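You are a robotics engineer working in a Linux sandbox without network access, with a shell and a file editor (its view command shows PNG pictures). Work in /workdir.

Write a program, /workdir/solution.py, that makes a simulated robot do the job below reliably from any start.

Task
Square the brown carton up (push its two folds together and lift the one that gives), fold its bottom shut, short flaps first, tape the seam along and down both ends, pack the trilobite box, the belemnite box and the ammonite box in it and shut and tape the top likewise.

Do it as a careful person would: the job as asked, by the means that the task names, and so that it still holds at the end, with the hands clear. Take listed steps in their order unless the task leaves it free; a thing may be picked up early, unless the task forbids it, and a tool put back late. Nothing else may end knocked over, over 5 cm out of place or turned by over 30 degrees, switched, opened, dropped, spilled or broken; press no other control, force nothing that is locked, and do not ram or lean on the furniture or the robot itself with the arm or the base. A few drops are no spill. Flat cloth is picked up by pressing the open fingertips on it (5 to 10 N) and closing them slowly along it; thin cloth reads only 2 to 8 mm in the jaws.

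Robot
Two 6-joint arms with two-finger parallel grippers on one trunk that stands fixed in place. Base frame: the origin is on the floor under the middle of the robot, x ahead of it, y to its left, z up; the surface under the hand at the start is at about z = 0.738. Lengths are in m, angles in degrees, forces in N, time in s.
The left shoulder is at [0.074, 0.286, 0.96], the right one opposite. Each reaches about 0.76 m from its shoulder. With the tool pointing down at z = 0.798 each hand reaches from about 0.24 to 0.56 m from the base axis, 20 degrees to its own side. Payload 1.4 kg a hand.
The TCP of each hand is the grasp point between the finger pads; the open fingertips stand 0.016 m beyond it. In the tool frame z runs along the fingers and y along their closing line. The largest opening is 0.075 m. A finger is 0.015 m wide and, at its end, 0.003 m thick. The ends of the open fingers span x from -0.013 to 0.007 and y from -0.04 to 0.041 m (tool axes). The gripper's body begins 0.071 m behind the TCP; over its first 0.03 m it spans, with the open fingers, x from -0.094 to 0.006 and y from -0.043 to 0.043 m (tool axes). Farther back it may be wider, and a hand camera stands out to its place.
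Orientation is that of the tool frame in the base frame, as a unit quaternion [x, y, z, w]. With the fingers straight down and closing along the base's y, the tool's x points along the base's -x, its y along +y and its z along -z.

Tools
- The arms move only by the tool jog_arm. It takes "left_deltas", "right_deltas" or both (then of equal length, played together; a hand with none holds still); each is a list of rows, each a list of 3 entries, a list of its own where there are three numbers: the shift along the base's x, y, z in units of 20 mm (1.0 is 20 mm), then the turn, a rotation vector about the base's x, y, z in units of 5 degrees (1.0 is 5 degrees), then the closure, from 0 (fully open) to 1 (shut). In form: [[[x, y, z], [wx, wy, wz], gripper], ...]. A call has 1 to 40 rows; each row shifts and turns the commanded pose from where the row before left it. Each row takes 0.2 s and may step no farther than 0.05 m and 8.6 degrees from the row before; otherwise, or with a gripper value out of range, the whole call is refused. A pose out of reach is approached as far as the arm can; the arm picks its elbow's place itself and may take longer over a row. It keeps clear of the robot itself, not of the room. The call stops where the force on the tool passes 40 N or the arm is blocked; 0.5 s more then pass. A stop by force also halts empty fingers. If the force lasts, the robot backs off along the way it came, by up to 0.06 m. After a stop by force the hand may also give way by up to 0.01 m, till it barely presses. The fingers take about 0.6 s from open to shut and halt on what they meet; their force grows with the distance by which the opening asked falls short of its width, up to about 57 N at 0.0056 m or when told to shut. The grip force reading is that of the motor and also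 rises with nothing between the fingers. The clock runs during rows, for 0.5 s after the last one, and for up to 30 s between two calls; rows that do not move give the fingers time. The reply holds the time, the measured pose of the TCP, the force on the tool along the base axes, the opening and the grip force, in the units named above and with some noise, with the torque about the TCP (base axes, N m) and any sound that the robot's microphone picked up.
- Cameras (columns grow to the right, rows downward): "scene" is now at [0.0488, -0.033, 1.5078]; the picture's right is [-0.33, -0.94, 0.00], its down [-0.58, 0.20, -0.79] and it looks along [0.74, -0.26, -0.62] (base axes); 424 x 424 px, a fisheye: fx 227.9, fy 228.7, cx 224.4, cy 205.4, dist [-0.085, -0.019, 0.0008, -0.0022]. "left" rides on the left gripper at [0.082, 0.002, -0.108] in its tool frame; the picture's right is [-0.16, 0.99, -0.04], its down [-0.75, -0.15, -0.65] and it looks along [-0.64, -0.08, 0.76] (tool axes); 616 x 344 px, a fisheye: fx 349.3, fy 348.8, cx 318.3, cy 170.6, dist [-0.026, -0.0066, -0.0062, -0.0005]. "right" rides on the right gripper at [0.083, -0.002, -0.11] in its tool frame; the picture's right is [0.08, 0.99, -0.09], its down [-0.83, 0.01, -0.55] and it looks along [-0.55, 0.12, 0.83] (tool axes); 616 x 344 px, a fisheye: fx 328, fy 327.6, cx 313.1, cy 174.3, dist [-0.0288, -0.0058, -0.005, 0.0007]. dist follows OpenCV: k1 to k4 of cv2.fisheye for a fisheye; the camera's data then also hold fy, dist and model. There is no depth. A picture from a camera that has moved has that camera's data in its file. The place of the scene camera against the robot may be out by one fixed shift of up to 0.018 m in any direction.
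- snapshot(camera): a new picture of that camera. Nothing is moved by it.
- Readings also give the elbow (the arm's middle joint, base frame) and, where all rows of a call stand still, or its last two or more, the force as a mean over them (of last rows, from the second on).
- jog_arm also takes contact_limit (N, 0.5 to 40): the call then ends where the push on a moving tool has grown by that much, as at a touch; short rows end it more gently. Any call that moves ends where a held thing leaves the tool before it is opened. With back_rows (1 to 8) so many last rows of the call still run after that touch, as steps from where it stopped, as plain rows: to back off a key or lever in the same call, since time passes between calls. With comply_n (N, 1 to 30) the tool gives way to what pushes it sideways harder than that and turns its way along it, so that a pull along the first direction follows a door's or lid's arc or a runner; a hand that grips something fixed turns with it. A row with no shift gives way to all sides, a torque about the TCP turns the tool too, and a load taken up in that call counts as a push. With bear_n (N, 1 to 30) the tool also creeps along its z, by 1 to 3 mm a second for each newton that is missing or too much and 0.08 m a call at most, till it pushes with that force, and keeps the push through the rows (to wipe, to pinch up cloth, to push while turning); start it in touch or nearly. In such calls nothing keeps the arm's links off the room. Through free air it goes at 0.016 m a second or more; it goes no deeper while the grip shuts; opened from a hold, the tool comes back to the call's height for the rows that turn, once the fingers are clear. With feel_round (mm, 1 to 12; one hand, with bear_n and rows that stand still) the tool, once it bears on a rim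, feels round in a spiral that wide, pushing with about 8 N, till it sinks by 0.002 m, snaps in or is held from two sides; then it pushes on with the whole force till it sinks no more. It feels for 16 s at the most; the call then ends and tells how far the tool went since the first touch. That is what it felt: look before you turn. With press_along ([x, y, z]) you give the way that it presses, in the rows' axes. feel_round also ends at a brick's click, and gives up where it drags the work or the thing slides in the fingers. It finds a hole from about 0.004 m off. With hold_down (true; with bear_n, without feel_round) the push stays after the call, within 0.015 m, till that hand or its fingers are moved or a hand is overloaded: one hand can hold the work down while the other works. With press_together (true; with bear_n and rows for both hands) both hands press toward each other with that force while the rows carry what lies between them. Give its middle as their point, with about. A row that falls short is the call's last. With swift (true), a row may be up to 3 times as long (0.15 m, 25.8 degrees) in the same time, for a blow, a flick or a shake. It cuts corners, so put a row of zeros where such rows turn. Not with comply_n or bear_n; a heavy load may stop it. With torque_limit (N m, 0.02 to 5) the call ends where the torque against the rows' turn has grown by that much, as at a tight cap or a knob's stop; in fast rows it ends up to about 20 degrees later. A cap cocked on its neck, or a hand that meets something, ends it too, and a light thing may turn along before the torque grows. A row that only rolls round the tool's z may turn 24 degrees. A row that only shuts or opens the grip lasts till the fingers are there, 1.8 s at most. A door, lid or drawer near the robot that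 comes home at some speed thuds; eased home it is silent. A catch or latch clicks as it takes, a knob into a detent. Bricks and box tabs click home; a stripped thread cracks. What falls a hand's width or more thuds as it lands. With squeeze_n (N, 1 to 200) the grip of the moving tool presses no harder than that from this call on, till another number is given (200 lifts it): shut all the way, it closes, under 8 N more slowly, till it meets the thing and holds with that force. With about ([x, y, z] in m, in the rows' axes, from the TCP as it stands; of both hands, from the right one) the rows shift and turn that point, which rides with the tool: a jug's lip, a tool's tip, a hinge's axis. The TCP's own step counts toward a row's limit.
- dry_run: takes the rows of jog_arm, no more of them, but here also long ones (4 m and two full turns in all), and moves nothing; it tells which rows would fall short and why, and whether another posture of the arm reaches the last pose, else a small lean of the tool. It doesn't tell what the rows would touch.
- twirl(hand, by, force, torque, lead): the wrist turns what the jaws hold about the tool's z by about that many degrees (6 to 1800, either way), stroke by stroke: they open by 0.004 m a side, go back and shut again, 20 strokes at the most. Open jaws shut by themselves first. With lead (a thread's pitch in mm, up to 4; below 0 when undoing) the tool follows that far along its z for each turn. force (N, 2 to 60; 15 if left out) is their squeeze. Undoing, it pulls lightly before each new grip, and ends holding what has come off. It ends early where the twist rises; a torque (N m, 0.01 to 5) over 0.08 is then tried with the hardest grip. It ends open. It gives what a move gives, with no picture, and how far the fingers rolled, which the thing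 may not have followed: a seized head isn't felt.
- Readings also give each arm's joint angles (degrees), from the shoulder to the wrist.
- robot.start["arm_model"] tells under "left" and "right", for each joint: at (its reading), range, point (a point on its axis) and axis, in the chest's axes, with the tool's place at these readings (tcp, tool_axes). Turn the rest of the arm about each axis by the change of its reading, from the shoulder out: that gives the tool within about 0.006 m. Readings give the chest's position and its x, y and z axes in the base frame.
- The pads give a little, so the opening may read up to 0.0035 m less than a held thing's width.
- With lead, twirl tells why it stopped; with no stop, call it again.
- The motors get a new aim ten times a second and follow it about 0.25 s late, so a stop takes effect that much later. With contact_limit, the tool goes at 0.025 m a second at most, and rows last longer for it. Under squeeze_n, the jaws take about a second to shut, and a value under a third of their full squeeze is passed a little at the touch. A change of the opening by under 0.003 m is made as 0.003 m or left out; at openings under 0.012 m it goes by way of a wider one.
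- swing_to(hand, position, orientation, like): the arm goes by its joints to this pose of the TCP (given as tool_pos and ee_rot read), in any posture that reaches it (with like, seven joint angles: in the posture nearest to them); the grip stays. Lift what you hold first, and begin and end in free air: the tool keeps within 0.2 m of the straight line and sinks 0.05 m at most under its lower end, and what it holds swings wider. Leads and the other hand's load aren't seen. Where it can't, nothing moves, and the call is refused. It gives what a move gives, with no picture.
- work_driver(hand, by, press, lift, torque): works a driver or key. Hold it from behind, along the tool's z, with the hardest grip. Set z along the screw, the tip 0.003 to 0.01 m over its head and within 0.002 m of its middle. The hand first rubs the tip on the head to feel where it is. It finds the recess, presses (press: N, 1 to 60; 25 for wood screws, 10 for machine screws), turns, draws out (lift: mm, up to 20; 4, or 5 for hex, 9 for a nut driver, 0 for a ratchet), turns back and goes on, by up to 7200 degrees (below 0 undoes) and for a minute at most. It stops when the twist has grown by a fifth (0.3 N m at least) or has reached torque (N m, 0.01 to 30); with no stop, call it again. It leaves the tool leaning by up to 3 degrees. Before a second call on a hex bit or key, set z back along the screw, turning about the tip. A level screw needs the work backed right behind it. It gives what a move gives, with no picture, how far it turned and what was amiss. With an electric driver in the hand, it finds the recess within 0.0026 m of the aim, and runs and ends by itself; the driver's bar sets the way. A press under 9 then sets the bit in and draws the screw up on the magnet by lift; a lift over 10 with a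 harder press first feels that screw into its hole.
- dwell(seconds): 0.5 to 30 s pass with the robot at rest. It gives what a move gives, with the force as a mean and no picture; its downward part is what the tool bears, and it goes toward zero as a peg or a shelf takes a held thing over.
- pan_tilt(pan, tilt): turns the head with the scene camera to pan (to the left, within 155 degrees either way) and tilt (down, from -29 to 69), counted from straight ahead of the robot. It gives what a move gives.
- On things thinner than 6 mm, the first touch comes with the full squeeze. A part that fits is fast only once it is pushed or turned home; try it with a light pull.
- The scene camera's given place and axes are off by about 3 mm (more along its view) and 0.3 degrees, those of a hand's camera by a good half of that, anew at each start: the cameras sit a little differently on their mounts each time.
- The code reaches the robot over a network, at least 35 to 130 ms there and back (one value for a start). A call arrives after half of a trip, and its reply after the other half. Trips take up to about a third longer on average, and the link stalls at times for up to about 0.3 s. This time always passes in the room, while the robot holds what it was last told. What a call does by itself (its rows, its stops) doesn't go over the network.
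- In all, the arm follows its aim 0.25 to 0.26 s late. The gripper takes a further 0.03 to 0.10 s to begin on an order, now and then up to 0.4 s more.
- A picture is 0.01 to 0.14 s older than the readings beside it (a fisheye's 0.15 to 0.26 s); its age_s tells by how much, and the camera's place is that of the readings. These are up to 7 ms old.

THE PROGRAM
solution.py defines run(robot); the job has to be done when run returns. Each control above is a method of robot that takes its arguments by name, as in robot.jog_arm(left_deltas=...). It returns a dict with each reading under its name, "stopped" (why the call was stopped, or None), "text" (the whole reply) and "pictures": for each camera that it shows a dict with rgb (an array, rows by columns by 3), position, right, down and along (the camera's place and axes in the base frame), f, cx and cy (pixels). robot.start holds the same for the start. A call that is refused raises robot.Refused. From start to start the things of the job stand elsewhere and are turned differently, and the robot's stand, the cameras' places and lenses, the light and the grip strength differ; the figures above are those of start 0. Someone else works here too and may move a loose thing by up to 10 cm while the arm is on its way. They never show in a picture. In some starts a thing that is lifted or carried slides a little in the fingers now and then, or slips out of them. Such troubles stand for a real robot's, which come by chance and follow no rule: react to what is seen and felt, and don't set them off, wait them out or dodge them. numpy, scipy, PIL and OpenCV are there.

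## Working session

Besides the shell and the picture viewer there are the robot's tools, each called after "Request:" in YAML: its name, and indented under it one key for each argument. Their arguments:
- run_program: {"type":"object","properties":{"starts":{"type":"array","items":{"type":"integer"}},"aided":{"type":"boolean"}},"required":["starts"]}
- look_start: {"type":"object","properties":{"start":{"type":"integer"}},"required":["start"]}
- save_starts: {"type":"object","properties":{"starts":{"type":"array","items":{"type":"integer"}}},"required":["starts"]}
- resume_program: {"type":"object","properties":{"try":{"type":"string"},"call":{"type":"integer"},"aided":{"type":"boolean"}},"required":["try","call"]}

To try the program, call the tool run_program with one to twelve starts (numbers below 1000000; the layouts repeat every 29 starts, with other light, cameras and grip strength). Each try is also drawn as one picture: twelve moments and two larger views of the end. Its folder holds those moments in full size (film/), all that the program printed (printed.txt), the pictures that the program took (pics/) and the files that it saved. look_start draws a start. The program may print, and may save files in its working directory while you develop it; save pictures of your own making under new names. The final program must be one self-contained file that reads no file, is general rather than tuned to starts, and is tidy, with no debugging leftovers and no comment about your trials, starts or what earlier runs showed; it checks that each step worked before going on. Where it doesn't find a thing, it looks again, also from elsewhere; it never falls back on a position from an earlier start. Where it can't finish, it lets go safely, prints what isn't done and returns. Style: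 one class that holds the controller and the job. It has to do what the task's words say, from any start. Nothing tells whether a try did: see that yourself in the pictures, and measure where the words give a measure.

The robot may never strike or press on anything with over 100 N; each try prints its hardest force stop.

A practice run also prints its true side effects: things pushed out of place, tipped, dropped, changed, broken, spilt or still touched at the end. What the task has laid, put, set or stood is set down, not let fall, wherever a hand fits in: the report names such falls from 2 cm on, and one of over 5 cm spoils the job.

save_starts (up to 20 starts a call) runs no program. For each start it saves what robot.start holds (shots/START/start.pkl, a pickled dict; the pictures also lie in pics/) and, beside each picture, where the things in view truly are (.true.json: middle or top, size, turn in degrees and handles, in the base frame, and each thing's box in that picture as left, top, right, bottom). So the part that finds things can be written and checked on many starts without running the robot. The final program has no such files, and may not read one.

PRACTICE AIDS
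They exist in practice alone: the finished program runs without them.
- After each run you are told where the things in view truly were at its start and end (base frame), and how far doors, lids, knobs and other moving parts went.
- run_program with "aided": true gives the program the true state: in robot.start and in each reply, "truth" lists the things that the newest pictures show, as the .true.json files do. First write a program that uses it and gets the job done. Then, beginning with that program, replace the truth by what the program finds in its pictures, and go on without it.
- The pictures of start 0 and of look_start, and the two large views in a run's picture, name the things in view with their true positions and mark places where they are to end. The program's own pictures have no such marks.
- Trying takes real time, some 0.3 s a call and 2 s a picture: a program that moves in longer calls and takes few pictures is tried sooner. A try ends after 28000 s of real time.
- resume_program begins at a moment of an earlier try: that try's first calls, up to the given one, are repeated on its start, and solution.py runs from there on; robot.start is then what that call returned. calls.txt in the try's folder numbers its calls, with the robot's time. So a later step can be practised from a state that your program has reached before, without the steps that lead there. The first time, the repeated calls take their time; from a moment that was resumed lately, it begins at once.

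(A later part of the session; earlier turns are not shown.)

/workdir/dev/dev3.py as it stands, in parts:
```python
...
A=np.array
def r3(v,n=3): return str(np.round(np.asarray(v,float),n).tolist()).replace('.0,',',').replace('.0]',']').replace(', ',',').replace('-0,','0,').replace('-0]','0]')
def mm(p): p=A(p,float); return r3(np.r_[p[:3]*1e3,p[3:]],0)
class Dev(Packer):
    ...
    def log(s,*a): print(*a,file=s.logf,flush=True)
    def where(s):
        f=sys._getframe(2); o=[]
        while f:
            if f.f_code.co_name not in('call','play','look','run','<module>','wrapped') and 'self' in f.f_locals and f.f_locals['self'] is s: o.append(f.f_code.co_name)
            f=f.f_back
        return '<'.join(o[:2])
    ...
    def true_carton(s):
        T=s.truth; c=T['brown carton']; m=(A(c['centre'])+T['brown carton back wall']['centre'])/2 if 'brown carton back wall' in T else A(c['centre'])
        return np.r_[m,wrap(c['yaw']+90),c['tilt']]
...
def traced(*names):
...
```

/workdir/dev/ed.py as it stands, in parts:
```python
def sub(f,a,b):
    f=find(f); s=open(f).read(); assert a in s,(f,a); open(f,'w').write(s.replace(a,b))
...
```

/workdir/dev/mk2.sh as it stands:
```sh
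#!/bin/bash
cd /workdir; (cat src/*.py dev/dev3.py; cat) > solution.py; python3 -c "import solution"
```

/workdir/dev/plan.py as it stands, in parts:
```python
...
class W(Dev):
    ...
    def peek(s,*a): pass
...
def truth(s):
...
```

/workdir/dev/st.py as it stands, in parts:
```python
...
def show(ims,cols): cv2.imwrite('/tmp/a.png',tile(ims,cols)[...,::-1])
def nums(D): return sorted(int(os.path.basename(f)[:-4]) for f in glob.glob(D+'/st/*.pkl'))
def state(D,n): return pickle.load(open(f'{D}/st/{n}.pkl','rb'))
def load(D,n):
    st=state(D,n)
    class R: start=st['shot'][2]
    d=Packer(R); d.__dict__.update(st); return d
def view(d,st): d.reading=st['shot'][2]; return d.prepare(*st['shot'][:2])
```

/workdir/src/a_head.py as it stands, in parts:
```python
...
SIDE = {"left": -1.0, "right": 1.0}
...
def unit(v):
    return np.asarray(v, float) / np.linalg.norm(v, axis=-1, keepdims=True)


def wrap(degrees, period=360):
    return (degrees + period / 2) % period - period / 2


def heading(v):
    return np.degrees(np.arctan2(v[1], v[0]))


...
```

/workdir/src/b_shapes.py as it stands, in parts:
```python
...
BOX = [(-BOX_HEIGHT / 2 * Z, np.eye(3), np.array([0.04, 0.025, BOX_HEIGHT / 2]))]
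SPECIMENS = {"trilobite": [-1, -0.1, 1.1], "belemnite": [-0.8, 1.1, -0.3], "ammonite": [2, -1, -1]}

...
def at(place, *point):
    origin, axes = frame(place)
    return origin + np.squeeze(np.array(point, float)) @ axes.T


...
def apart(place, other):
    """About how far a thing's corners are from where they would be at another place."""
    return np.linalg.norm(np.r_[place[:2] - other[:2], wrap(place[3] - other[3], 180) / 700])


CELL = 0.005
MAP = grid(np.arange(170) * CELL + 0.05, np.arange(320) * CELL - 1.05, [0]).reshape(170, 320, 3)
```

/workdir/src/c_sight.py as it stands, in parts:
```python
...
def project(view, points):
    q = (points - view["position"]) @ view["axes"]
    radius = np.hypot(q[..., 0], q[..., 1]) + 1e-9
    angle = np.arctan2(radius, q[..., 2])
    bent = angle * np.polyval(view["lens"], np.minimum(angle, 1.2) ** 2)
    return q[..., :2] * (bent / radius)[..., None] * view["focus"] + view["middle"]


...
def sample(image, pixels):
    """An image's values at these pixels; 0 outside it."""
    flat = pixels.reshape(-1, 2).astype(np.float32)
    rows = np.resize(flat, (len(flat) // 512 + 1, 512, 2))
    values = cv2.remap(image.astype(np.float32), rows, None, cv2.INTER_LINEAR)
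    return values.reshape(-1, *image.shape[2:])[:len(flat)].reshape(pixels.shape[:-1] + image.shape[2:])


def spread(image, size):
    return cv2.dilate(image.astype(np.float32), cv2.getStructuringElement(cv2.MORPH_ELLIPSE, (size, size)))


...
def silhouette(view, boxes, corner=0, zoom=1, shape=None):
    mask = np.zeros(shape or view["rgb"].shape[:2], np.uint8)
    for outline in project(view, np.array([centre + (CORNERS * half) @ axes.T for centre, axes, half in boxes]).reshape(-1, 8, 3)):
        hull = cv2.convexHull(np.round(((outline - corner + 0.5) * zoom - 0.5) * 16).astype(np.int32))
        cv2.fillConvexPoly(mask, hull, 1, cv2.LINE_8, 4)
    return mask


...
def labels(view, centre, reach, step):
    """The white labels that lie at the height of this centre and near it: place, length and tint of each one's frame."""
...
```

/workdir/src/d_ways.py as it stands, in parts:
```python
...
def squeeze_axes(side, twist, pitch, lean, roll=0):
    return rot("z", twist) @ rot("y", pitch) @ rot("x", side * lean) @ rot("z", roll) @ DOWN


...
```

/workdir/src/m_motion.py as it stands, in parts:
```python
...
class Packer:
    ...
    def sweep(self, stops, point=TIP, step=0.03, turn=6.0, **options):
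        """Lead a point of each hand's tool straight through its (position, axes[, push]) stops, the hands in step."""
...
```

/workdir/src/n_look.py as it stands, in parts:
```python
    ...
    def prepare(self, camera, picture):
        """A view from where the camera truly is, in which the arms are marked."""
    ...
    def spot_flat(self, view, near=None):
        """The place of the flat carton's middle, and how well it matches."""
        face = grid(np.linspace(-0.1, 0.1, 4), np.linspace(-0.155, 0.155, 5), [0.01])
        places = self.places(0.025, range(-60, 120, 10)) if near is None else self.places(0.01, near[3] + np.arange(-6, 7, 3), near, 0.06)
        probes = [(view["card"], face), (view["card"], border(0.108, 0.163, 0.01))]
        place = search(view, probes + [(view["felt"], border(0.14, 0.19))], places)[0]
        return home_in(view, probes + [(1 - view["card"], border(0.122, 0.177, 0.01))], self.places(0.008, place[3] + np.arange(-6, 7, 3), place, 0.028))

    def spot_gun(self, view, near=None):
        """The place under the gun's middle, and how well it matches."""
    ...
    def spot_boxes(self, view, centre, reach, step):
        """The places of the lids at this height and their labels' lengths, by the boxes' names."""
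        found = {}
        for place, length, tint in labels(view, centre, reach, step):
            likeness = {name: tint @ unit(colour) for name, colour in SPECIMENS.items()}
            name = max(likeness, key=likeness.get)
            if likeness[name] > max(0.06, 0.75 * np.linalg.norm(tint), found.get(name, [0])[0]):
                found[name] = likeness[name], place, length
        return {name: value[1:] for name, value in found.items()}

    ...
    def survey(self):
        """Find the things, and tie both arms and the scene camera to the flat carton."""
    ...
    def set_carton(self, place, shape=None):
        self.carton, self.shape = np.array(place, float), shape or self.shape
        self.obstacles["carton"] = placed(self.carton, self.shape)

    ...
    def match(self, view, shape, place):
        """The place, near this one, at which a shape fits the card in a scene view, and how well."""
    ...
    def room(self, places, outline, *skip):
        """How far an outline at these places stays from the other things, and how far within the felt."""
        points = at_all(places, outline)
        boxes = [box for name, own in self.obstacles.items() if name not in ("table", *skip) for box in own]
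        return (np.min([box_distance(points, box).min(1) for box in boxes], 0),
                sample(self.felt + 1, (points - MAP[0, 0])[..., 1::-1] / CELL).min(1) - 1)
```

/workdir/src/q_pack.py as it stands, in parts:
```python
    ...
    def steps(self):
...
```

```bash
cd /workdir && cat dev/st.py dev/plan.py dev/ed.py dev/fake.py dev/lg dev/crop.py dev/data.py; sed -n '/^traced(/,$p' solution.py; ls runs | tail -12
```

```text
import sys,glob,pickle,os; sys.path[:0]=['/workdir','/workdir/dev']
from solution import *
import solution as S
def tile(ims,cols):
    h=max(i.shape[0] for i in ims); w=max(i.shape[1] for i in ims)
    W=np.zeros((-(-len(ims)//cols)*h,cols*w,3),np.uint8)
    for k,i in enumerate(ims): W[k//cols*h:k//cols*h+i.shape[0],k%cols*w:k%cols*w+i.shape[1]]=np.clip(i,0,255)
    return W
def show(ims,cols): cv2.imwrite('/tmp/a.png',tile(ims,cols)[...,::-1])
def nums(D): return sorted(int(os.path.basename(f)[:-4]) for f in glob.glob(D+'/st/*.pkl'))
def state(D,n): return pickle.load(open(f'{D}/st/{n}.pkl','rb'))
def load(D,n):
    st=state(D,n)
    class R: start=st['shot'][2]
    d=Packer(R); d.__dict__.update(st); return d
def view(d,st): d.reading=st['shot'][2]; return d.prepare(*st['shot'][:2])
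"""plan.py starts : whole job on a kinematic fake with a world that follows the plan"""
from fake import *
from solution import *
class W(Dev):
    def look(s,camera='scene'): return None
    def track(s): return 0
    def find_gun(s): return 0
    def miss(s,*a,**k): return np.zeros(3)
    def peek(s,*a): pass
    def width(s,h): return max(Dev.width(s,h),s.held.get(h,0)) if hasattr(s,'held') else .075
    def pick_up(s,h,name,w,*a): s.held[h]=np.mean(w); return Dev.pick_up(s,h,name,w,*a)
    def let_go(s,h,o): Dev.let_go(s,h,o); s.held[h]=0
    def spot_boxes(s,*a): return {k:(v,.06) for k,v in s.boxes.items()}
    def note(s,h,e): s.E.append((s.step,'over'+h[0],e))
    def survey(s):
        T=s.truth; s.held={}; s.table=T['brown carton']['centre'][2]-.002; P=lambda k,z=0,dy=0:np.r_[T[k]['centre'][:2],s.table+z,T[k]['yaw']+dy]
        c=P('brown carton',0,90); s.set_carton(np.r_[at(c,0,-.07,0),c[3]],FLAT); s.set_gun(P('red tape gun'))
        for k in SPECIMENS: s.set_box(k,P(k+' box',.044))
        l=P('carton leaflet',0,90); s.obstacles.update(table=placed([0,0,s.table,0],TABLE),board=placed(P('loan board'),BOARD),leaflet=placed(np.r_[at(l,-.0965,0,0),l[3]],LEAFLET))
        edge=max(.21,min(at(s.carton,CORNERS*FLAT[0][2])[:,0].min()+.01,.29)); s.felt=np.minimum(MAP[...,0]-edge,np.linalg.norm(MAP[...,:2]-s.gun[:2]-[.15,-.22],axis=-1)-.08).astype(np.float32)
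        s.rest(*SIDE)
for n,i in (('plan_shove',0),('stance',1),('plan_fold',0),('plan_box',0)):
    def mk(n,i):
        def wrapped(s,*a,**k):
            r=getattr(Dev,n)(s,*a,**k); s.E.append((s.step,n.replace('plan_','')[:5]+(a[0][0] if n=='stance' else a[1][0] if n=='plan_fold' else r[1][0]+'R'*(r[4] is not None) if n=='plan_box' else ''),r[i])); return r
        setattr(W,n,wrapped)
    mk(n,i)
def truth(s):
    st,T=shot(s)
    for o in range(1001,1021):
        if o%29==s: T={**shot(o)[1],**T}
    for D in glob.glob(f'/workdir/runs/*_start*/st'):
        if int(D.split('start')[1][:-3])%29==s and any(k not in T for k in('red tape gun','loan board','carton leaflet')):
            for f in glob.glob(D+'/1?.pkl')[:3]: T={**pickle.load(open(f,'rb'))['truth'],**T}
    c=T['brown carton']['centre']; B=A([T[k+' box']['centre'][:2] for k in SPECIMENS])
    T.setdefault('red tape gun',dict(centre=[c[0]+.03,c[1]-.38],yaw=0)); T.setdefault('carton leaflet',dict(centre=[c[0]+.34,c[1]-.08],yaw=-90)); T.setdefault('loan board',dict(centre=B.mean(0),yaw=heading(np.linalg.svd(B-B.mean(0))[2][1])))
    return st,T
if __name__=='__main__':
  for s in map(int,sys.argv[1:]):
    try: F=Fake(*truth(s))
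    except KeyError: continue
    os.makedirs(f'/tmp/fake/{s}',exist_ok=True); os.chdir(f'/tmp/fake/{s}'); d=W(F); d.E=[]; t=time.process_time(); err=''
    try:
        for d.step,(name,f) in enumerate(d.steps()): d.log('==',name); f()
    except Trouble as e: err=f'{name}: {e}'
    import re; near={}
    for l in open('log.txt'):
        for k,v in re.findall(r"'(\w:[^']*)': (-\d+)",l):
            k=l.split()[2].split('<')[-1][:7]+k[:5]
            if int(v)<-6: near[k]=min(near.get(k,0),int(v))
    print(s,mm(d.spot[[0,1]]),'t%.0f+%.0f'%(d.reading['t'],time.process_time()-t),'sh%d R%d'%(sum(e[1]=='shove' for e in d.E),sum('R' in e[1] for e in d.E)),*[f'{i}{n}{e:.2f}' for i,n,e in d.E if e<.12],*[f'{k}{v}' for k,v in near.items()],err,flush=True)
def sub(f,a,b):
    f=find(f); s=open(f).read(); assert a in s,(f,a); open(f,'w').write(s.replace(a,b))
def between(f,a,b,new):
    f=find(f); s=open(f).read(); i=s.index(a); j=s.index(b,i+1) if b else len(s); open(f,'w').write(s[:i]+new+s[j:])
def find(f):
    import glob; return f if '/' in f else glob.glob(f'/workdir/src/{f}*')[0]
def add(f,new): open(find(f),'a').write(new)
#!/usr/bin/env python3
"""fake.py start|runNNN : plays solution.py on a perfect kinematic robot, prints warnings"""
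import sys,os,json,pickle,glob,numpy as np; sys.path[:0]=['/workdir','/workdir/dev']; os.makedirs('/tmp/fake',exist_ok=True); os.chdir('/tmp/fake')
import solution as S
from data import shot
from scipy.spatial.transform import Rotation as Rot
class Fake:
    Refused=ValueError
    def __init__(s,st,T):
        s.r=dict(st,truth=list(T.values()),stopped=None); s.pic=s.r.pop('pictures'); s.r.pop('arm_model',0); s.start=dict(s.r)
        s.c={h:(np.array(s.r[h+'_tool_pos']),S.from_quaternion(s.r[h+'_ee_rot'])) for h in S.SIDE}
    def jog_arm(s,**a):
        s.r['t']+=.65+.2*max(len(a.get(h+'_deltas',[])) for h in S.SIDE)
        for h in S.SIDE:
            for d,w,g in a.get(h+'_deltas',[]):
                p,R=s.c[h]; s.c[h]=p,R=p+np.array(d)*.02,S.turn_by(np.array(w)*5)@R
            if h+'_deltas' in a: s.r.update({h+'_tool_pos':p,h+'_ee_rot':Rot.from_matrix(R).as_quat(),h+'_joint angles':np.insert(S.inverse(h,p,R),2,0),h+'_grip_width':.075*(1-g)})
        return dict(s.r)
    def snapshot(s,camera): return dict(pictures={camera:s.pic[camera]})
    def __getattr__(s,k): return lambda **a: dict(s.r)
if __name__=='__main__':
    S.Packer.miss=lambda *a,**k:np.zeros(3)
    S.run(Fake(*shot(int(sys.argv[1])))); print(open('log.txt').read())
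#!/bin/bash
cd $(/workdir/dev/last.sh ${2:-1}); sed -E 's/ q\[[^]]*\]//g' log.txt | grep -E "${1:-.}" | cut -c1-220; tail -n 4 printed.txt | cut -c1-300
#!/usr/bin/env python3
"""crop.py cols scale  glob:x,y,w,h ...  (hand pictures are turned by 180 first) -> /tmp/a.png"""
import sys,glob,cv2,subprocess; sys.path.insert(0,'/workdir/dev')
from viz import tile
D=subprocess.check_output('/workdir/dev/last.sh').decode().strip(); ims=[]
for a in sys.argv[3:]:
    g,b=a.split(':'); b=[float(v) for v in b.split(',')]; x,y,w,h=map(int,b[:4]); k=b[4] if len(b)>4 else float(sys.argv[2])
    for f in sorted(glob.glob(g if '/' in g else D+'/'+g)):
        im=cv2.imread(f); im=im if 'scene' in f else im[::-1,::-1]
        im=cv2.resize(im[y:y+h,x:x+w],None,fx=k,fy=k,interpolation=cv2.INTER_CUBIC if k>1 else cv2.INTER_AREA); cv2.putText(im,f.split('/')[-1][1:-4].replace('_scene',''),(2,12),0,0.45,(0,255,255)); ims.append(im)
cv2.imwrite('/tmp/a.png',tile(ims,int(sys.argv[1])))
import sys,json,pickle,glob,numpy as np
def shot(s):
    st=pickle.load(open(f'/workdir/shots/{s}/start.pkl','rb')); T={}
    for c in ('scene','left','right'):
        t=json.load(open(f'/workdir/shots/{s}/pics/000_{c}.true.json')); t=t if isinstance(t,list) else t.get('things',t)
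        T.update({x['name']:x for x in t})
    return st,T
traced('plan_shove','stance','plan_fold','plan_box','choose_spot')
043_start17
044_start17
045_start17
046_start17
047_start17
049_start1
049_start13
049_start17
049_start18
049_start21
049_start23
049_start5
```

View /workdir/start0/pics/000_scene.png

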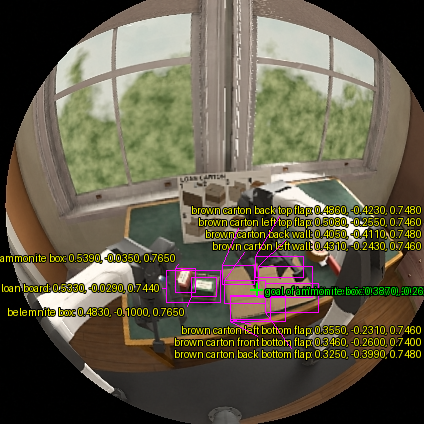

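```bash
cd /workdir && cat > dev/t_stock.py <<'E'
from st import *
import time
ims=[]
for s in map(int,sys.argv[1:]):
    D=f'/workdir/runs/049_start{s}'; N=nums(D); sts=[state(D,n) for n in N]; T={}
    for x in sts: T.update(x['truth'])
    class R: start=sts[0]['shot'][2]
    class W(Packer):
        def rest(s,*a,**k): pass
        def call(s,*a,**k): pass
        def travel(s,*a,**k): pass
        def vantages(s,h,t,c): return [0]*sum(x['shot'][0]==h for x in q)
        def look(s,c='scene'):
            i=[k for k,x in enumerate(q) if x['shot'][0]==c][0]; return view(s,q.pop(i))
        def track(s):
            s.reading=sts[-1]['shot'][2]; v=s.prepare(*sts[-1]['shot'][:2]); p,ql=s.match(v,s.shape,s.carton); print('  track',round(apart(p,s.carton)*1e3,1),round(ql,2)); return 0
    q=[x for x in sts if 'shot' in x]
    d=W(R); t=time.process_time()
    try: d.survey()
    except (Trouble,IndexError) as e: print(s,'FAIL',e)
    if d.carton is None: 
        v=view(d,sts[0]); print(d.spot_flat(v),d.spot_gun(v),d.spot_boxes(v, np.array([0.45, 0.0, d.table + .044]), 0.45, 0.0015).keys()); continue
    c=T['brown carton']; tc=np.r_[c['centre'],c['yaw']+90]; tc=np.r_[at(tc,0,-.07,-.002),tc[3]]
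    e=lambda p,k,dy=0,per=360: r3(np.r_[(p[:2]-T[k]['centre'][:2])*1e3,wrap(p[3]-T[k]['yaw']-dy,per)],0)
    print(s,'%.1fs'%(time.process_time()-t),'carton',mm(d.carton-tc),'gun',e(d.gun,'red tape gun'),*[k[:3]+e(d.boxes[k],k+' box',0,180) for k in d.boxes],'board',e(np.r_[d.obstacles['board'][0][0],heading(d.obstacles['board'][0][1][:,0])],'loan board',0,180),'brown %.2f'%d.brown)
    v=view(d,sts[0]); im=cv2.resize(v['rgb'],None,fx=2,fy=2).astype(np.uint8)
    for k,b in d.obstacles.items():
        if k in('stand','table'): continue
        m=silhouette(v,b,0,2,im.shape[:2]); cv2.drawContours(im,cv2.findContours(m,1,1)[0],-1,(255,255,0),1)
    for cnt in cv2.findContours((d.felt>0).astype(np.uint8),1,1)[0]:
        P=project(v,MAP[cnt[:,0,1],cnt[:,0,0]]+d.table*Z)*2; cv2.polylines(im,[P.astype(np.int32)],True,(0,255,255))
    ims.append(im[230:540,150:730])
show(ims,2)
E
dev/py dev/t_stock.py 1 5 13 17 18 21 23
```

```text
  track 0.0 0.98
1 3.1s carton [1,0,2,0] gun [5,0,1] bel[5,-1,0] tri[5,-1,0] amm[3,-1,1] board [6,1,0] brown 0.42
  track 0.6 0.99
5 2.6s carton [2,-1,-4,0] gun [8,2,-3] tri[4,-2,0] bel[3,-2,0] amm[2,-1,1] board [0,-2,-2] brown 0.53
  track 0.0 0.99
13 2.6s carton [0,-2,0,0] gun [-2,-3,2] tri[4,2,0] amm[3,2,-1] bel[4,0,-1] board [0,-9,3] brown 0.47
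  track 1.0 0.99
17 2.8s carton [0,-2,-1,-1] gun [-2,0,2] bel[3,-2,-2] amm[3,-2,1] tri[2,-2,0] board [10,-2,0] brown 0.60
  track 10.3 0.98
  track 10.3 0.98
18 FAIL list index out of range
18 2.2s carton [-332,-119,-9,-90] gun [-14,13,4] amm[4,14,0] tri[2,14,0] bel[0,14,1] board [5,10,1] brown 1.10
  track 1.1 0.99
  track 0.0 0.99
21 FAIL list index out of range
21 2.1s carton [5,-2,-9,0] gun [8,5,-5] tri[11,3,-1] amm[10,4,-1] bel[9,6,0] board [11,5,-1] brown 0.55
  track 1.3 0.99
23 2.7s carton [3,1,1,0] gun [-2,-1,0] tri[4,7,-3] bel[4,6,-1] amm[4,4,-1] board [-2,10,0] brown 0.67
```

View /tmp/a.png

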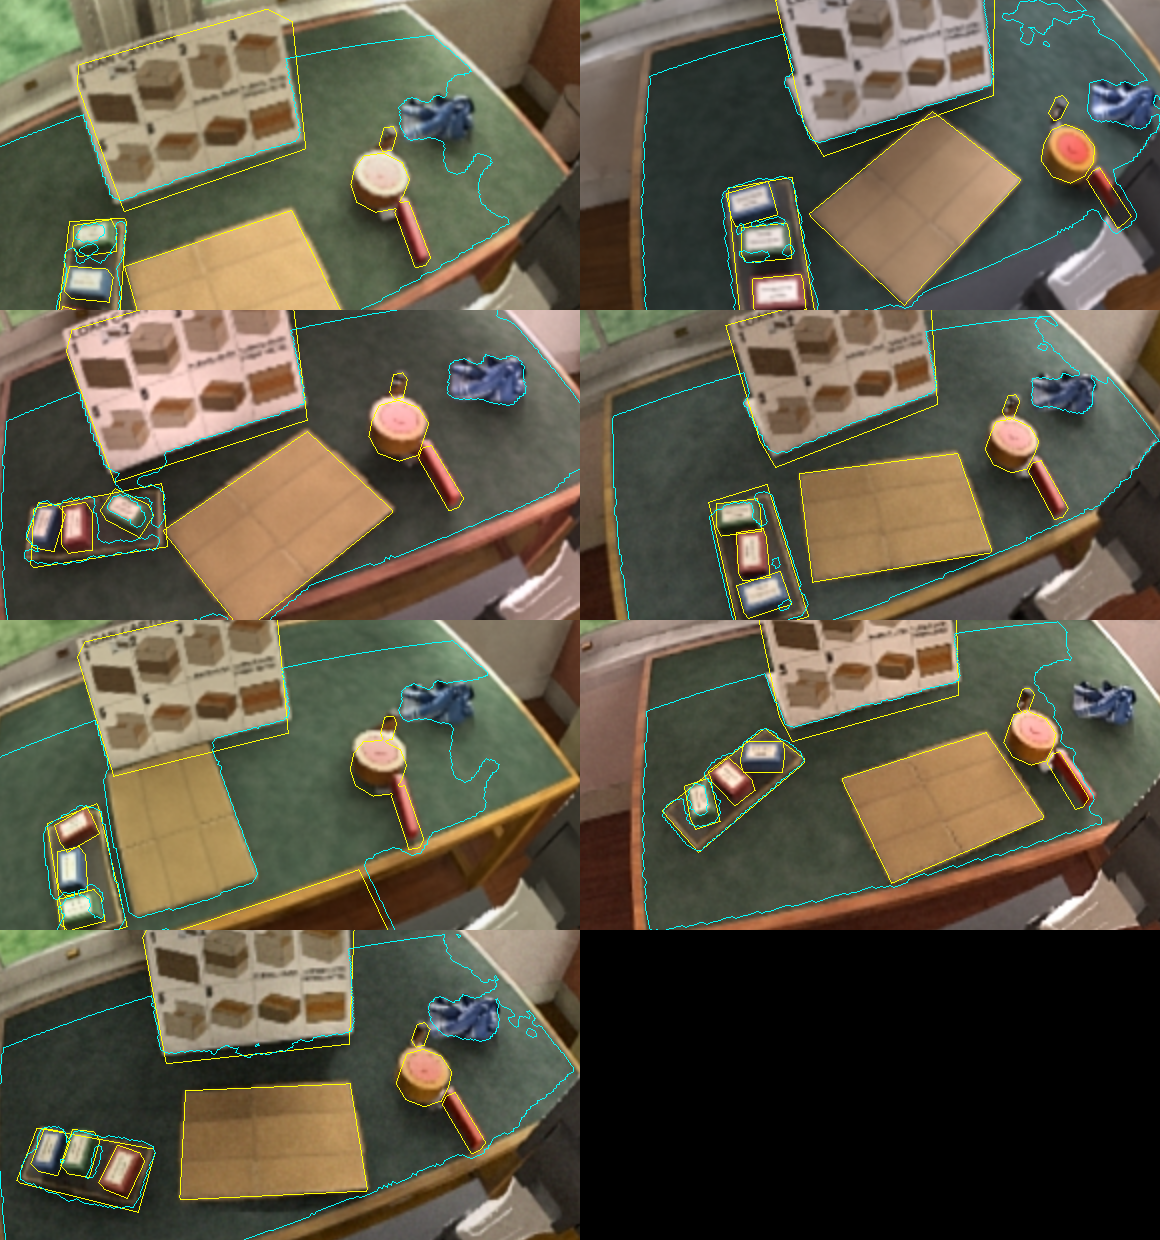

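```bash
cd /workdir && cat > /tmp/t.py <<'E'
from st import *
for s in (1,18,21,13,5,17,23):
    D=f'/workdir/runs/049_start{s}'; d=load(D,3); d.brown=.35; v=view(d,state(D,3)); T=state(D,26)['truth']; g=A(T['red tape gun']['centre']); b=T['loan board']
    f=lambda p:(lambda t:r3([t[0]-t[1],t[2]-t[1],t.mean()],2))(sample(cv2.blur(v['tint'],(3,3)),project(v,A([p])))[0])
    print(s,*[f(g+[dx,dy,-.029]) for dx,dy in((0,.1),(-.05,-.1),(-.05,-.25),(.05,-.4))],'board',f(at(np.r_[b['centre'],b['yaw']],-.045,.0,0)),f(at(np.r_[b['centre'],b['yaw']],.045,.05,0)))
E
dev/py /tmp/t.py
```

```text
Traceback (most recent call last):
  File "/tmp/t.py", line 3, in <module>
    D=f'/workdir/runs/049_start{s}'; d=load(D,3); d.brown=.35; v=view(d,state(D,3)); T=state(D,26)['truth']; g=A(T['red tape gun']['centre']); b=T['loan board']
                                                                 ~~~~^^^^^^^^^^^^^^
  File "/workdir/dev/st.py", line 16, in view
    def view(d,st): d.reading=st['shot'][2]; return d.prepare(*st['shot'][:2])
                                                    ~~~~~~~~~^^^^^^^^^^^^^^^^^
  File "/workdir/solution.py", line 694, in prepare
    view["position"] += self.sight
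ValueError: operands could not be broadcast together with shapes (3,) (6,) (3,) 
```

```bash
cd /workdir && sed -i 's/d.brown=.35;/d.brown=.35; d.sight=np.zeros(3);/' /tmp/t.py && dev/py /tmp/t.py
```

```text
1 [0.01,0.01,-0.18] [0,0,0.14] [0,0,0.18] [-0.03,-0.01,0.2] board [0,0.27,0.39] [0.21,-0.09,0.16]
18 [0,-0.01,-0.23] [0.01,0.01,0.11] [-0.01,0,0.09] [-0.02,0,0.2] board [0.15,0.15,0.92] [0.26,-0.1,0.17]
21 [0.36,-0.19,0.51] [0,0.01,0.25] [0,0.01,0.16] [-0.02,0.23,0.62] board [0.3,-0.09,0.13] [0.14,0.06,1.04]
13 [0.02,0,-0.1] [-0.02,0,0.2] [-0.01,0,0.23] [-0.02,0.06,0.47] board [0.6,-0.02,-0.18] [0.42,0.01,0.38]
5 [-0.02,0.02,0.33] [0.23,0.08,-0.05] [0.19,0.1,0] [0.09,0.07,0.77] board [0.19,0,0.15] [0.03,-0.07,0.62]
17 [0.02,0.01,-0.16] [0,0.01,0.34] [0,0,0.36] [0,0.01,0.49] board [0.17,-0.02,-0.01] [0.1,0.09,-0.12]
23 [0,-0.02,0.08] [-0.04,-0.01,0.33] [-0.03,0,0.49] [0.01,0.02,0.66] board [0.2,-0.06,-0.42] [0.1,-0.03,1.1]
```

```bash
cd /workdir && cat > /tmp/t.py <<'E'
from st import *
ims=[]
for s in (1,21,13):
    D=f'/workdir/runs/049_start{s}'; d=load(D,3); d.brown=.35; d.sight=np.zeros(3); v=view(d,state(D,3)); im=v['rgb'].copy(); im[...,2]+=80*(1-v['clear']); im[...,1]+=50*v['felt']; ims.append(im)
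show(ims,3)
E
dev/py /tmp/t.py
```

```text
(no output)
```

View /tmp/a.png

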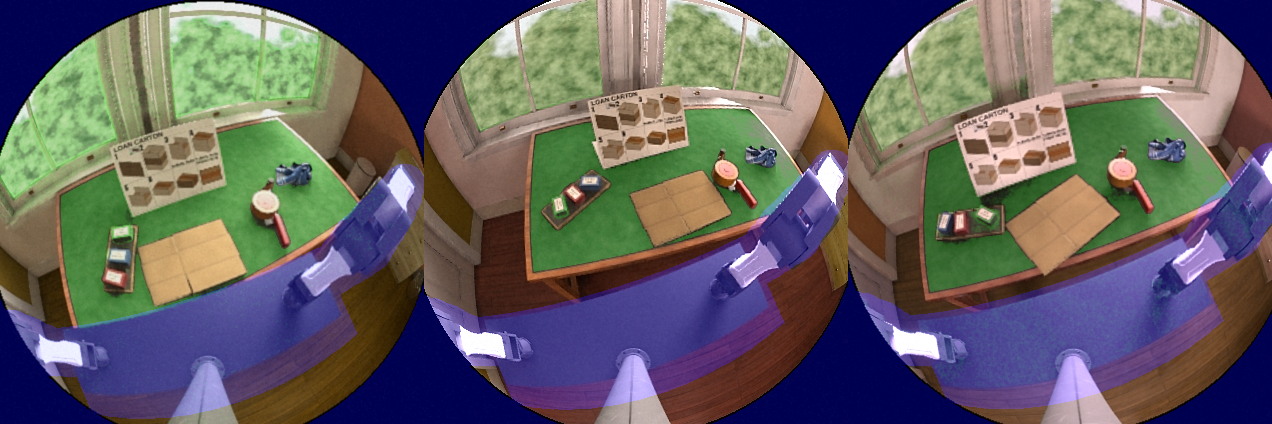

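```bash
cd /workdir && cat > /tmp/t.py <<'E'
from st import *
for s in (1,5,13,17,18,21,23):
  for n in (3,26):
    D=f'/workdir/runs/049_start{s}'; d=load(D,n); d.brown=.35; d.sight=np.zeros(3); d.table=.74; v=view(d,state(D,n))
    print(s,n,'%.2f %.2f'%(d.spot_flat(v)[1],d.spot_gun(v)[1]),[(r3(t,2),round(l*1e3)) for p,l,t in labels(v,A([.45,0,.784]),.45,.0015)])
E
dev/py /tmp/t.py
```

```text
1 3 0.84 0.94 [('[-0.01,0.1,-0.09]', 59), ('[-0.1,0.01,0.08]', 61), ('[0.25,-0.09,-0.17]', 59), ('[0.08,0.01,-0.09]', 50), ('[0.01,0,-0.01]', 69)]
1 26 0.84 0.92 [('[-0.03,0.12,-0.08]', 57), ('[-0.08,-0.01,0.09]', 61), ('[0.28,-0.1,-0.18]', 59), ('[0.04,-0.01,-0.03]', 72)]
5 3 0.78 0.63 [('[-0.17,-0.02,0.19]', 65), ('[-0.08,0.09,-0.01]', 63), ('[0.26,-0.15,-0.11]', 63)]
5 26 0.78 0.79 [('[0.01,0,0]', 51), ('[-0.17,-0.03,0.2]', 65), ('[-0.08,0.09,-0.01]', 63), ('[0.27,-0.15,-0.12]', 63), ('[0.02,-0.01,-0.01]', 65)]
13 3 0.59 0.97 [('[0,0,0.01]', 74), ('[-0.14,-0.03,0.17]', 57), ('[0.26,-0.15,-0.11]', 55), ('[-0.05,0.08,-0.04]', 55), ('[0.01,0,-0.01]', 50)]
13 26 0.59 0.97 [('[0.01,0,-0.01]', 75), ('[-0.14,-0.02,0.16]', 57), ('[0.25,-0.12,-0.12]', 55), ('[-0.06,0.09,-0.03]', 54), ('[0.06,-0.02,-0.05]', 59)]
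17 3 0.57 0.89 [('[-0.05,0.09,-0.04]', 59), ('[0.27,-0.14,-0.14]', 58), ('[-0.19,-0.02,0.21]', 60), ('[0,0,0]', 68), ('[-0.02,0,0.02]', 71)]
17 26 0.59 0.84 [('[-0.06,0.09,-0.03]', 58), ('[0.26,-0.11,-0.15]', 57), ('[-0.17,-0.03,0.2]', 60)]
18 3 0.35 0.91 [('[0.22,-0.04,-0.17]', 55), ('[-0.1,-0.02,0.12]', 60), ('[-0.04,0.13,-0.09]', 56), ('[0,0,-0.01]', 65)]
18 26 0.35 0.91 [('[0.22,-0.05,-0.17]', 55), ('[-0.11,-0.02,0.13]', 60), ('[-0.03,0.11,-0.08]', 56), ('[0,0,0]', 58), ('[0.04,0.02,-0.05]', 50)]
21 3 0.54 0.72 [('[-0.1,-0.01,0.11]', 60), ('[0.27,-0.12,-0.14]', 56), ('[-0.06,0.09,-0.04]', 57), ('[-0.01,0.01,0.01]', 78), ('[0.02,0,-0.01]', 45), ('[0.01,0.01,-0.02]', 68)]
21 26 0.55 0.84 [('[-0.1,0,0.1]', 60), ('[0.25,-0.12,-0.13]', 56), ('[-0.05,0.1,-0.05]', 57)]
23 3 0.75 0.86 [('[-0.02,0,0.02]', 50), ('[-0.16,-0.03,0.2]', 61), ('[-0.08,0.1,-0.02]', 60), ('[0.27,-0.11,-0.16]', 58), ('[0.04,0.01,-0.04]', 55)]
23 26 0.75 0.90 [('[-0.02,-0.01,0.02]', 48), ('[-0.14,-0.03,0.17]', 63), ('[-0.1,0.1,-0.01]', 60), ('[0.31,-0.12,-0.19]', 58), ('[0.02,0,-0.02]', 50)]
```

```bash
cd /workdir && cat > /tmp/t.py <<'E'
from plan import *
C=[];G=[]
for s in range(29):
    try: st,T=truth(s)
    except KeyError: print('no',s); continue
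    c=T['brown carton']; c=np.r_[c['centre'],c['yaw']+90]; C.append(np.r_[at(c,0,-.07,0),c[3]]); G.append(np.r_[T['red tape gun']['centre'][:2],T['red tape gun']['yaw']])
print(np.min(C,0),np.max(C,0),np.min(G,0),np.max(G,0))
E
dev/py /tmp/t.py
```

```text
no 14
no 20
[  0.28744296  -0.35995736   0.732      -26.        ] [5.24351179e-01 3.00000000e-03 7.51000000e-01 9.00000000e+01] [  0.284  -0.648 -15.   ] [ 0.569 -0.421 23.   ]
```

```bash
cd /workdir && cat > /tmp/e.py <<'E'
from ed import *
sub('b_','"belemnite": [-0.8, 1.1, -0.3], "ammonite": [2, -1, -1]}','"belemnite": [-0.055, 0.1, -0.045], "ammonite": [0.26, -0.12, -0.14]}')
sub('b_','"trilobite": [-1, -0.1, 1.1]','"trilobite": [-0.12, -0.02, 0.14]')
sub('n_','max(0.06, 0.75 * np.linalg.norm(tint), found.get(name, [0])[0])','max(0.45 * np.linalg.norm(SPECIMENS[name]), 0.7 * np.linalg.norm(tint), found.get(name, [0])[0])')
sub('c_','def spread(image','''def on_map(image, points):
    return sample(image, (points[..., 1::-1] - MAP[0, 0, 1::-1]) / CELL)


def spread(image''')
sub('n_','sample(self.felt + 1, (points - MAP[0, 0])[..., 1::-1] / CELL).min(1) - 1','on_map(self.felt + 1, points).min(1) - 1')
sub('n_','''        places = self.places(0.025, range(-60, 120, 10)) if near is None else self.places(0.01, near[3] + np.arange(-6, 7, 3), near, 0.06)
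''','''        if near is None:
            felt = sample(view["felt"] * view["clear"], project(view, MAP + self.table * Z)) > 0.5
            felt = cv2.medianBlur(felt.astype(np.uint8), 13)
            places = self.places(0.025, range(-60, 120, 10))
            places = places[on_map(cv2.fillConvexPoly(felt, cv2.convexHull(cv2.findNonZero(felt)), 1), places) > 0.5]
        else:
            places = self.places(0.01, near[3] + np.arange(-6, 7, 3), near, 0.06)
''')
E
dev/py /tmp/e.py && dev/re && dev/py dev/t_stock.py 1 5 13 18; (dev/py dev/plan.py 0 1 2 3 4 5 6 7 8 9 10 11 12 13 > /tmp/p1.txt 2>&1 &) ; dev/py dev/plan.py 15 16 18 19 21 22 23 24 25 26 27 28 2>&1 | sed -E 's/ [a-z_]*[lr]:(tri|bel|amm|gun)-[0-9]+//g'; sleep 45; sed -E 's/ [a-z_]*[lr]:(tri|bel|amm|gun)-[0-9]+//g' /tmp/p1.txt
```

```text
  track 2.1 0.98
1 2.3s carton [2,0,2,0] gun [3,2,1] bel[5,0,0] tri[5,1,0] amm[3,0,1] board [5,2,0] brown 0.43
  track 0.6 0.99
5 2.4s carton [2,-1,-4,0] gun [8,2,-3] tri[4,-2,0] bel[3,-2,0] amm[2,-1,1] board [0,-2,-2] brown 0.53
  track 0.0 0.99
13 2.4s carton [0,-2,0,0] gun [-2,-3,2] tri[4,2,0] amm[3,2,-1] bel[4,0,-1] board [0,-9,3] brown 0.47
  track 1.7 0.99
18 2.3s carton [2,1,1,1] gun [-9,3,2] amm[2,2,0] tri[1,1,0] bel[0,1,0] board [8,-1,1] brown 0.58
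Traceback (most recent call last):
  File "/workdir/dev/plan.py", line 42, in <module>
    os.makedirs(f'/tmp/fake/{s}',exist_ok=True); os.chdir(f'/tmp/fake/{s}'); d=W(F); d.E=[]; t=time.process_time(); err=''
                                                                               ~^^^
  File "/workdir/solution.py", line 1467, in __init__
    for t in robot.start.get('truth') or []: s.truth[t['name']]=t
                                                     ~^^^^^^^^
KeyError: 'name'
Traceback (most recent call last):
  File "/workdir/dev/plan.py", line 42, in <module>
    os.makedirs(f'/tmp/fake/{s}',exist_ok=True); os.chdir(f'/tmp/fake/{s}'); d=W(F); d.E=[]; t=time.process_time(); err=''
                                                                               ~^^^
  File "/workdir/solution.py", line 1467, in __init__
    for t in robot.start.get('truth') or []: s.truth[t['name']]=t
                                                     ~^^^^^^^^
KeyError: 'name'
```

```bash
cd /workdir && sed -i "s/^    return st,T$/    return st,{k:dict(v,name=k) for k,v in T.items()}/" dev/plan.py && cat > /tmp/e.py <<'E'
from ed import *
sub('/workdir/dev/dev3.py','''    def where(s):''','''    def peek(s,camera='scene'): s.call('snapshot',camera=camera)
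    def note(s,*a): s.log('  note',*[('%.3g'%v if isinstance(v,float) else r3(v) if isinstance(v,np.ndarray) else v) for v in a])
    def track(s,*a,**k):
        old=s.carton; r=super().track(*a,**k); s.log('  track',mm(old),'->',mm(s.carton),'q%.2f'%s.q,'true',mm(s.true_carton()) if s.truth else ''); return r
    def match(s,*a):
        r=super().match(*a); s.q=r[1]; return r
    def go(s,first=0,last=99):
        for i,(name,f) in list(enumerate(s.steps()))[first:last+1]:
            s.log('==',i,name,'call',s.n); f()
            if i!=1: s.peek()
    def where(s):''')
E
dev/py /tmp/e.py; dev/mk2.sh <<'E'
traced('plan_shove','stance','plan_fold','plan_box','choose_spot','find_gun','lay_strip','prise','calibrate','spot_gun')
def run(robot):
    Dev(robot).go(0,4)
E
(dev/py dev/plan.py 0 1 2 3 4 5 6 7 8 9 10 11 12 13 15 16 18 19 21 22 23 24 25 26 27 28 > /tmp/p1.txt 2>&1 &)
```

```text
(no output)
```

Request:
run_program:
  starts: [17]
  aided: true

```text
start 17: the program crashed; ended at 103 s after 56 calls; force stops 0; side effects: loan left is still touched; picture: runs/050_start17/film.png
truly, at the start (base frame, m): brown carton middle [0.4, -0.171, 0.749], turned -100.0 degrees; trilobite box middle [0.297, 0.035, 0.773], turned 91.0 degrees; brown carton inside top [0.361, -0.163, 0.821], turned -100.0 degrees; belemnite box middle [0.461, 0.043, 0.773], turned -99.0 degrees; ammonite box middle [0.377, 0.035, 0.773], turned 169.0 degrees; brown carton front bottom flap middle [0.32, -0.156, 0.749], turned to 0.0 degrees (shut 90.0, open 0.0); brown carton left bottom flap middle [0.329, -0.127, 0.755], turned to 0.0 degrees (shut 90.0, open 0.0); brown carton back bottom flap middle [0.295, -0.294, 0.758], turned to 0.0 degrees (shut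 90.0, open 0.0); brown carton left wall middle [0.405, -0.141, 0.755], turned to 2.0 degrees (shut 90.0, open 0.0); brown carton back wall middle [0.375, -0.308, 0.758], turned to 178.0 degrees (shut 90.0, open 0.0); brown carton front top flap middle [0.48, -0.185, 0.749], turned to 0.0 degrees (shut 90.0, open 0.0); brown carton left top flap middle [0.481, -0.155, 0.755], turned to 0.0 degrees (shut 90.0, open 0.0); brown carton back top flap middle [0.455, -0.323, 0.758], turned to 0.0 degrees (shut 90.0, open 0.0); loan board middle [0.377, 0.035, 0.753], turned 90.0 degrees; carton leaflet middle [0.721, -0.25, 0.88], turned -82.0 degrees; red tape gun middle [0.407, -0.552, 0.776], turned -6.0 degrees
truly, at the end (base frame, m): brown carton middle [0.419, -0.116, 0.749], turned -93.0 degrees; trilobite box middle [0.296, 0.048, 0.773], turned 89.0 degrees; brown carton inside top [0.379, -0.114, 0.821], turned -93.0 degrees; belemnite box middle [0.46, 0.051, 0.773], turned -101.0 degrees; ammonite box middle [0.376, 0.045, 0.773], turned 167.0 degrees; brown carton left wall middle [0.42, -0.086, 0.755], turned to 2.0 degrees (shut 90.0, open 0.0); brown carton left bottom flap middle [0.343, -0.082, 0.755], turned to 0.0 degrees (shut 90.0, open 0.0); brown carton front bottom flap middle [0.337, -0.112, 0.749], turned to 0.1 degrees (shut 90.0, open 0.0); brown carton left top flap middle [0.498, -0.09, 0.755], turned to 0.0 degrees (shut 90.0, open 0.0); brown carton front top flap middle [0.5, -0.12, 0.749], turned to 0.0 degrees (shut 90.0, open 0.0); loan board middle [0.376, 0.045, 0.753], turned 88.0 degrees; red tape gun middle [0.441, -0.618, 0.776], turned 21.0 degrees; brown carton right wall middle [0.409, -0.286, 0.752], turned to 2.0 degrees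 (shut 90.0, open 0.0); brown carton back wall middle [0.411, -0.256, 0.758], turned to 178.0 degrees (shut 90.0, open 0.0); brown carton back bottom flap middle [0.33, -0.251, 0.758], turned to 0.0 degrees (shut 90.0, open 0.0); brown carton right bottom flap middle [0.332, -0.282, 0.752], turned to -0.0 degrees (shut 90.0, open 0.0)
truly, parts that move: brown carton front bottom flap turns from 90 (shut) to 0 (open) degrees: 0 at the start, 0 to 0.2 on the way, 0.1 at the end; brown carton left bottom flap turns from 90 (shut) to 0 (open) degrees: 0 at the start, 0 to 0 on the way, 0 at the end; brown carton back bottom flap turns from 90 (shut) to 0 (open) degrees: 0 at the start, 0 to 0 on the way, 0 at the end; brown carton left wall turns from 90 (shut) to 0 (open) degrees: 2 at the start, 2 to 2 on the way, 2 at the end; brown carton back wall turns from 90 (shut) to 0 (open) degrees: 178 at the start, 178 to 178 on the way, 178 at the end; brown carton front top flap turns from 90 (shut) to 0 (open) degrees: 0 at the start, 0 to 0 on the way, 0 at the end; brown carton left top flap turns from 90 (shut) to 0 (open) degrees: 0 at the start, 0 to 0 on the way, 0 at the end; brown carton back top flap turns from 90 (shut) to 0 (open) degrees: 0 at the start, 0 to 0 on the way, 0 at the end
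Traceback (most recent call last):
  File "solution.py", line 1534, in run
    Dev(robot).go(0,4)
    ~~~~~~~~~~~~~^^^^^
  File "solution.py", line 1477, in go
    s.log('==',i,name,'call',s.n); f()
                                   ~^^
  File "solution.py", line 998, in square_up
    self.shove(goal, 0.025)
    ~~~~~~~~~~^^^^^^^^^^^^^
  File "solution.py", line 969, in shove
    _, half, stops = self.plan_shove(goal)
                     ~~~~~~~~~~~~~~~^^^^^^
  File "solution.py", line 1528, in wrapped
    t=time.process_time(); r=getattr(Packer,name)(s,*a,**k); t=time.process_time()-t
                             ~~~~~~~~~~~~~~~~~~~~^^^^^^^^^^
  File "solution.py", line 961, in plan_shove
    raise Trouble("the carton is out of reach")
<run_path>.Trouble: the carton is out of reach
```

```bash
cd /workdir && dev/lg | tail -n +26 | head -70
```

```text
! spot_gun ([406,-552,746,-5] 0.879) 
  # 23 scene  
== 1 choosing a spot call 23
! choose_spot [440,-210,746,5] 
== 2 squaring the carton up call 23
24 t57 travel<take_gun r [348,-565,842] e[-1,0,-4] w68 
  # 25 right find_gun<take_gun 
! spot_gun ([399,-556,746,-4] 0.913) 
! find_gun 0.00823 
26 t59 sweep<move r [330,-565,769] e[-5,4,-2] w68 
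27 t60 settle<pick_up r [332,-564,769] e[-3,5,-2] w68 
28 t61 settle<pick_up r [337,-573,770] e[2,-4,-1] w68 
29 t62 jaws<pick_up r [338,-574,770] e[3,-5,0] w22  NEAR {'r:gun': -18} gun=[407,-556,776,-3,0]
30 t64 sweep<move r [343,-570,791] e[1,-1,-4] w22  gun=[405,-554,813,-3,1]
31 t66 travel<put_gun r [390,-658,799] e[1,0,3] w22  gun=[443,-619,822,20,0]
32 t68 sweep<move r [384,-661,774] e[0,-1,3] w22  gun=[443,-619,783,21,0]
33 t68 sweep<move r [387,-660,753] e[-2,-2,-2] w22  gun=[441,-618,776,21,0]
34 t70 jaws<let_go r [388,-659,754] e[-1,-2,-1] w66 
35 t71 sweep<move r [393,-663,846] e[3,-5,0] w66 
! plan_shove (1 0.17 (([389,-240,751,-10] {left:z[0.04,-0.45,-0.89]x[-1,-0.08,0] righ:z[0.19,0.41,-0.89]x[-0.91,-0.27,-0.32]}) ([400,-250,751,-3] {left:z[0.1,-0.44,-0.89]x[-0.98,-0.21,0] righ:z[0.14,0.43,-0.89]x[-0.87,-0
36 t76 travel<flank l [417,-63,775] e[-5,-1,-1] w0 | r [355,-416,774] e[-2,2,-2] w0 
  # 37 scene track<flank 
  track [389,-240,746,-10] -> [390,-242,746,-10] q0.99 true [388,-240,754,-10,0]
38 t78 sweep<feel_table l [416,-61,743] e[-6,1,-2] w0 | r [354,-417,751] e[-2,2,4] w0 
39 t79 sweep<feel_table l [419,-64,749] e[-3,-1,-5] w0 | r [356,-416,753] e[-1,2,-2] w0 
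40 t80 sweep<hug l [414,-100,767] e[-6,-26,15] w0 | r [352,-386,753] e[-7,22,2] w0  C=[391,-214,754,-11,0]
41 t83 sweep<hug l [398,-88,758] e[3,-9,7] w0 | r [428,-444,753] e[2,-2,2] w0  C=[392,-211,754,-12,0] bel=[461,43,773,-100,0]
  # 42 scene track<shove 
  track [410,-260,746,5] -> [394,-216,746,-11] q0.98 true [392,-211,754,-12,0]
! plan_shove (1 0.17 (([394,-216,751,-11] {left:z[0.15,-0.43,-0.89]x[-0.87,0.37,-0.32] righ:z[0.09,0.45,-0.89]x[-0.81,-0.48,-0.32]}) ([402,-238,751,-3] {left:z[0.21,-0.4,-0.89]x[-0.92,0.24,-0.32] righ:z[0.02,0.45,-0.89]x
43 t86 travel<flank l [425,-36,771] e[-3,2,-5] w0 | r [357,-393,774] e[-2,1,-3] w0  C=[392,-211,754,-11,0]
  # 44 scene track<flank 
  track [394,-216,746,-11] -> [394,-213,746,-11] q0.99 true [392,-211,754,-11,0]
45 t88 sweep<feel_table l [427,-36,750] e[-1,2,3] w0 | r [357,-394,749] e[-2,0,1] w0  NEAR {'l:board': -8}
46 t89 sweep<feel_table l [427,-37,750] e[-2,2,-5] w0 | r [358,-392,754] e[-1,1,-2] w0 
47 t90 sweep<hug l [419,-77,764] e[-7,-28,13] w0 | r [357,-367,752] e[-4,16,0] w0  C=[412,-196,754,-5,0] tri=[297,39,773,90,0] bel=[461,44,773,-101,0] amm=[377,38,773,168,0] boa=[377,38,753,89,0]
48 t93 sweep<hug l [400,-94,761] e[6,-15,9] w0 | r [428,-444,754] e[2,-3,3] w0  C=[416,-193,754,-3,0] tri=[297,40,773,90,0] bel=[461,45,773,-101,0]
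  # 49 scene track<shove 
  track [410,-260,746,5] -> [419,-198,746,-2] q0.98 true [416,-193,754,-3,0]
! plan_shove (0.489 0.17 (([419,-198,751,-2] {left:z[0.54,-0.23,-0.81]x[-0.24,0.88,-0.41] righ:z[0.02,0.45,-0.89]x[-0.73,-0.6,-0.32]}) ([411,-250,751,0] {left:z[0.55,-0.2,-0.81]x[-0.28,0.87,-0.41] righ:z[0,0.45,-0.89]x[-
50 t96 travel<flank l [422,-17,776] e[-4,1,0] w0 | r [409,-375,773] e[-1,3,-4] w0  C=[415,-193,754,-3,0]
  # 51 scene track<flank 
  track [419,-198,746,-2] -> [418,-198,746,-2] q0.98 true [415,-193,754,-3,0]
52 t98 sweep<feel_table l [423,-17,759] e[-4,0,10] w0 | r [409,-378,747] e[-2,1,0] w0  NEAR {'l:ammonite': -12, 'l:board': -30}
53 t99 sweep<feel_table l [424,-16,753] e[-2,1,-3] w0 | r [410,-376,753] e[-1,3,-2] w0  NEAR {'l:ammonite': -12, 'l:board': -21} C=[416,-193,754,-3,0]
54 t100 sweep<hug l [424,-65,768] e[-2,-37,17] w0 | r [408,-367,751] e[-3,1,-1] w0  NEAR {'l:ammonite': -4, 'l:board': -28} C=[415,-193,754,-3,0] bel=[461,44,773,-101,0]
55 t103 sweep<hug l [396,-90,756] e[2,-11,5] w0 | r [428,-445,755] e[2,-4,3] w0  NEAR {'l:board': -17} C=[415,-186,754,-3,0] tri=[296,48,773,89,0] bel=[460,51,773,-101,0] amm=[376,45,773,167,0] boa=[376,45,753,88,0]
  # 56 scene track<shove 
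  track [410,-260,746,5] -> [418,-190,746,-2] q0.97 true [415,-186,754,-3,0]
                             ~~~~~~~~~~~~~~~~~~~~^^^^^^^^^^
  File "solution.py", line 961, in plan_shove
    raise Trouble("the carton is out of reach")
<run_path>.Trouble: the carton is out of reach
```

```bash
cd /workdir && dev/mk2.sh <<'E'
traced('plan_shove','stance','plan_fold','plan_box','choose_spot','find_gun','lay_strip','prise','calibrate','spot_gun')
def run(robot):
    d=Dev(robot,'050',37)
    def drag(way,N,ff,ys=(0.13,-0.08),lean=15):
        c0=d.carton; c1=c0+way
        pts={'left':A([0,ys[0],.008]),'right':A([0,ys[1],.011])}
        def stop(h,c,up,N,f=0):
            v=unit(at(c1,pts[h])-at(c0,pts[h]))
            return at(c,pts[h])+up*Z,squeeze_axes(SIDE[h],0,0,lean),-N*Z+f*v
        d.travel({h:stop(h,c0,.025,0)[:2] for h in SIDE})
        d.sweep({h:[stop(h,c0,0,0),stop(h,c0,0,N)] for h in SIDE},step=.008)
        d.sweep({h:[stop(h,c0,0,N,ff*N)]+[stop(h,c0+way*t,0,N,ff*N) for t in np.linspace(.2,1,5)] for h in SIDE},step=.012)
        d.sweep({h:[stop(h,c1,0,0),stop(h,c1,0.025,0)] for h in SIDE},step=.012)
        d.set_carton(c1); d.track()
    drag(A([0,-.05,0,0]),4,.4)
    drag(A([0,0,0,25]),4,.4)
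    drag(A([0.04,0,0,0]),4,.4)
    drag(A([0,0,0,-25]),7,.4)
    drag(A([-0.04,0.03,0,10]),2.5,.4)
E
```

```text
(no output)
```

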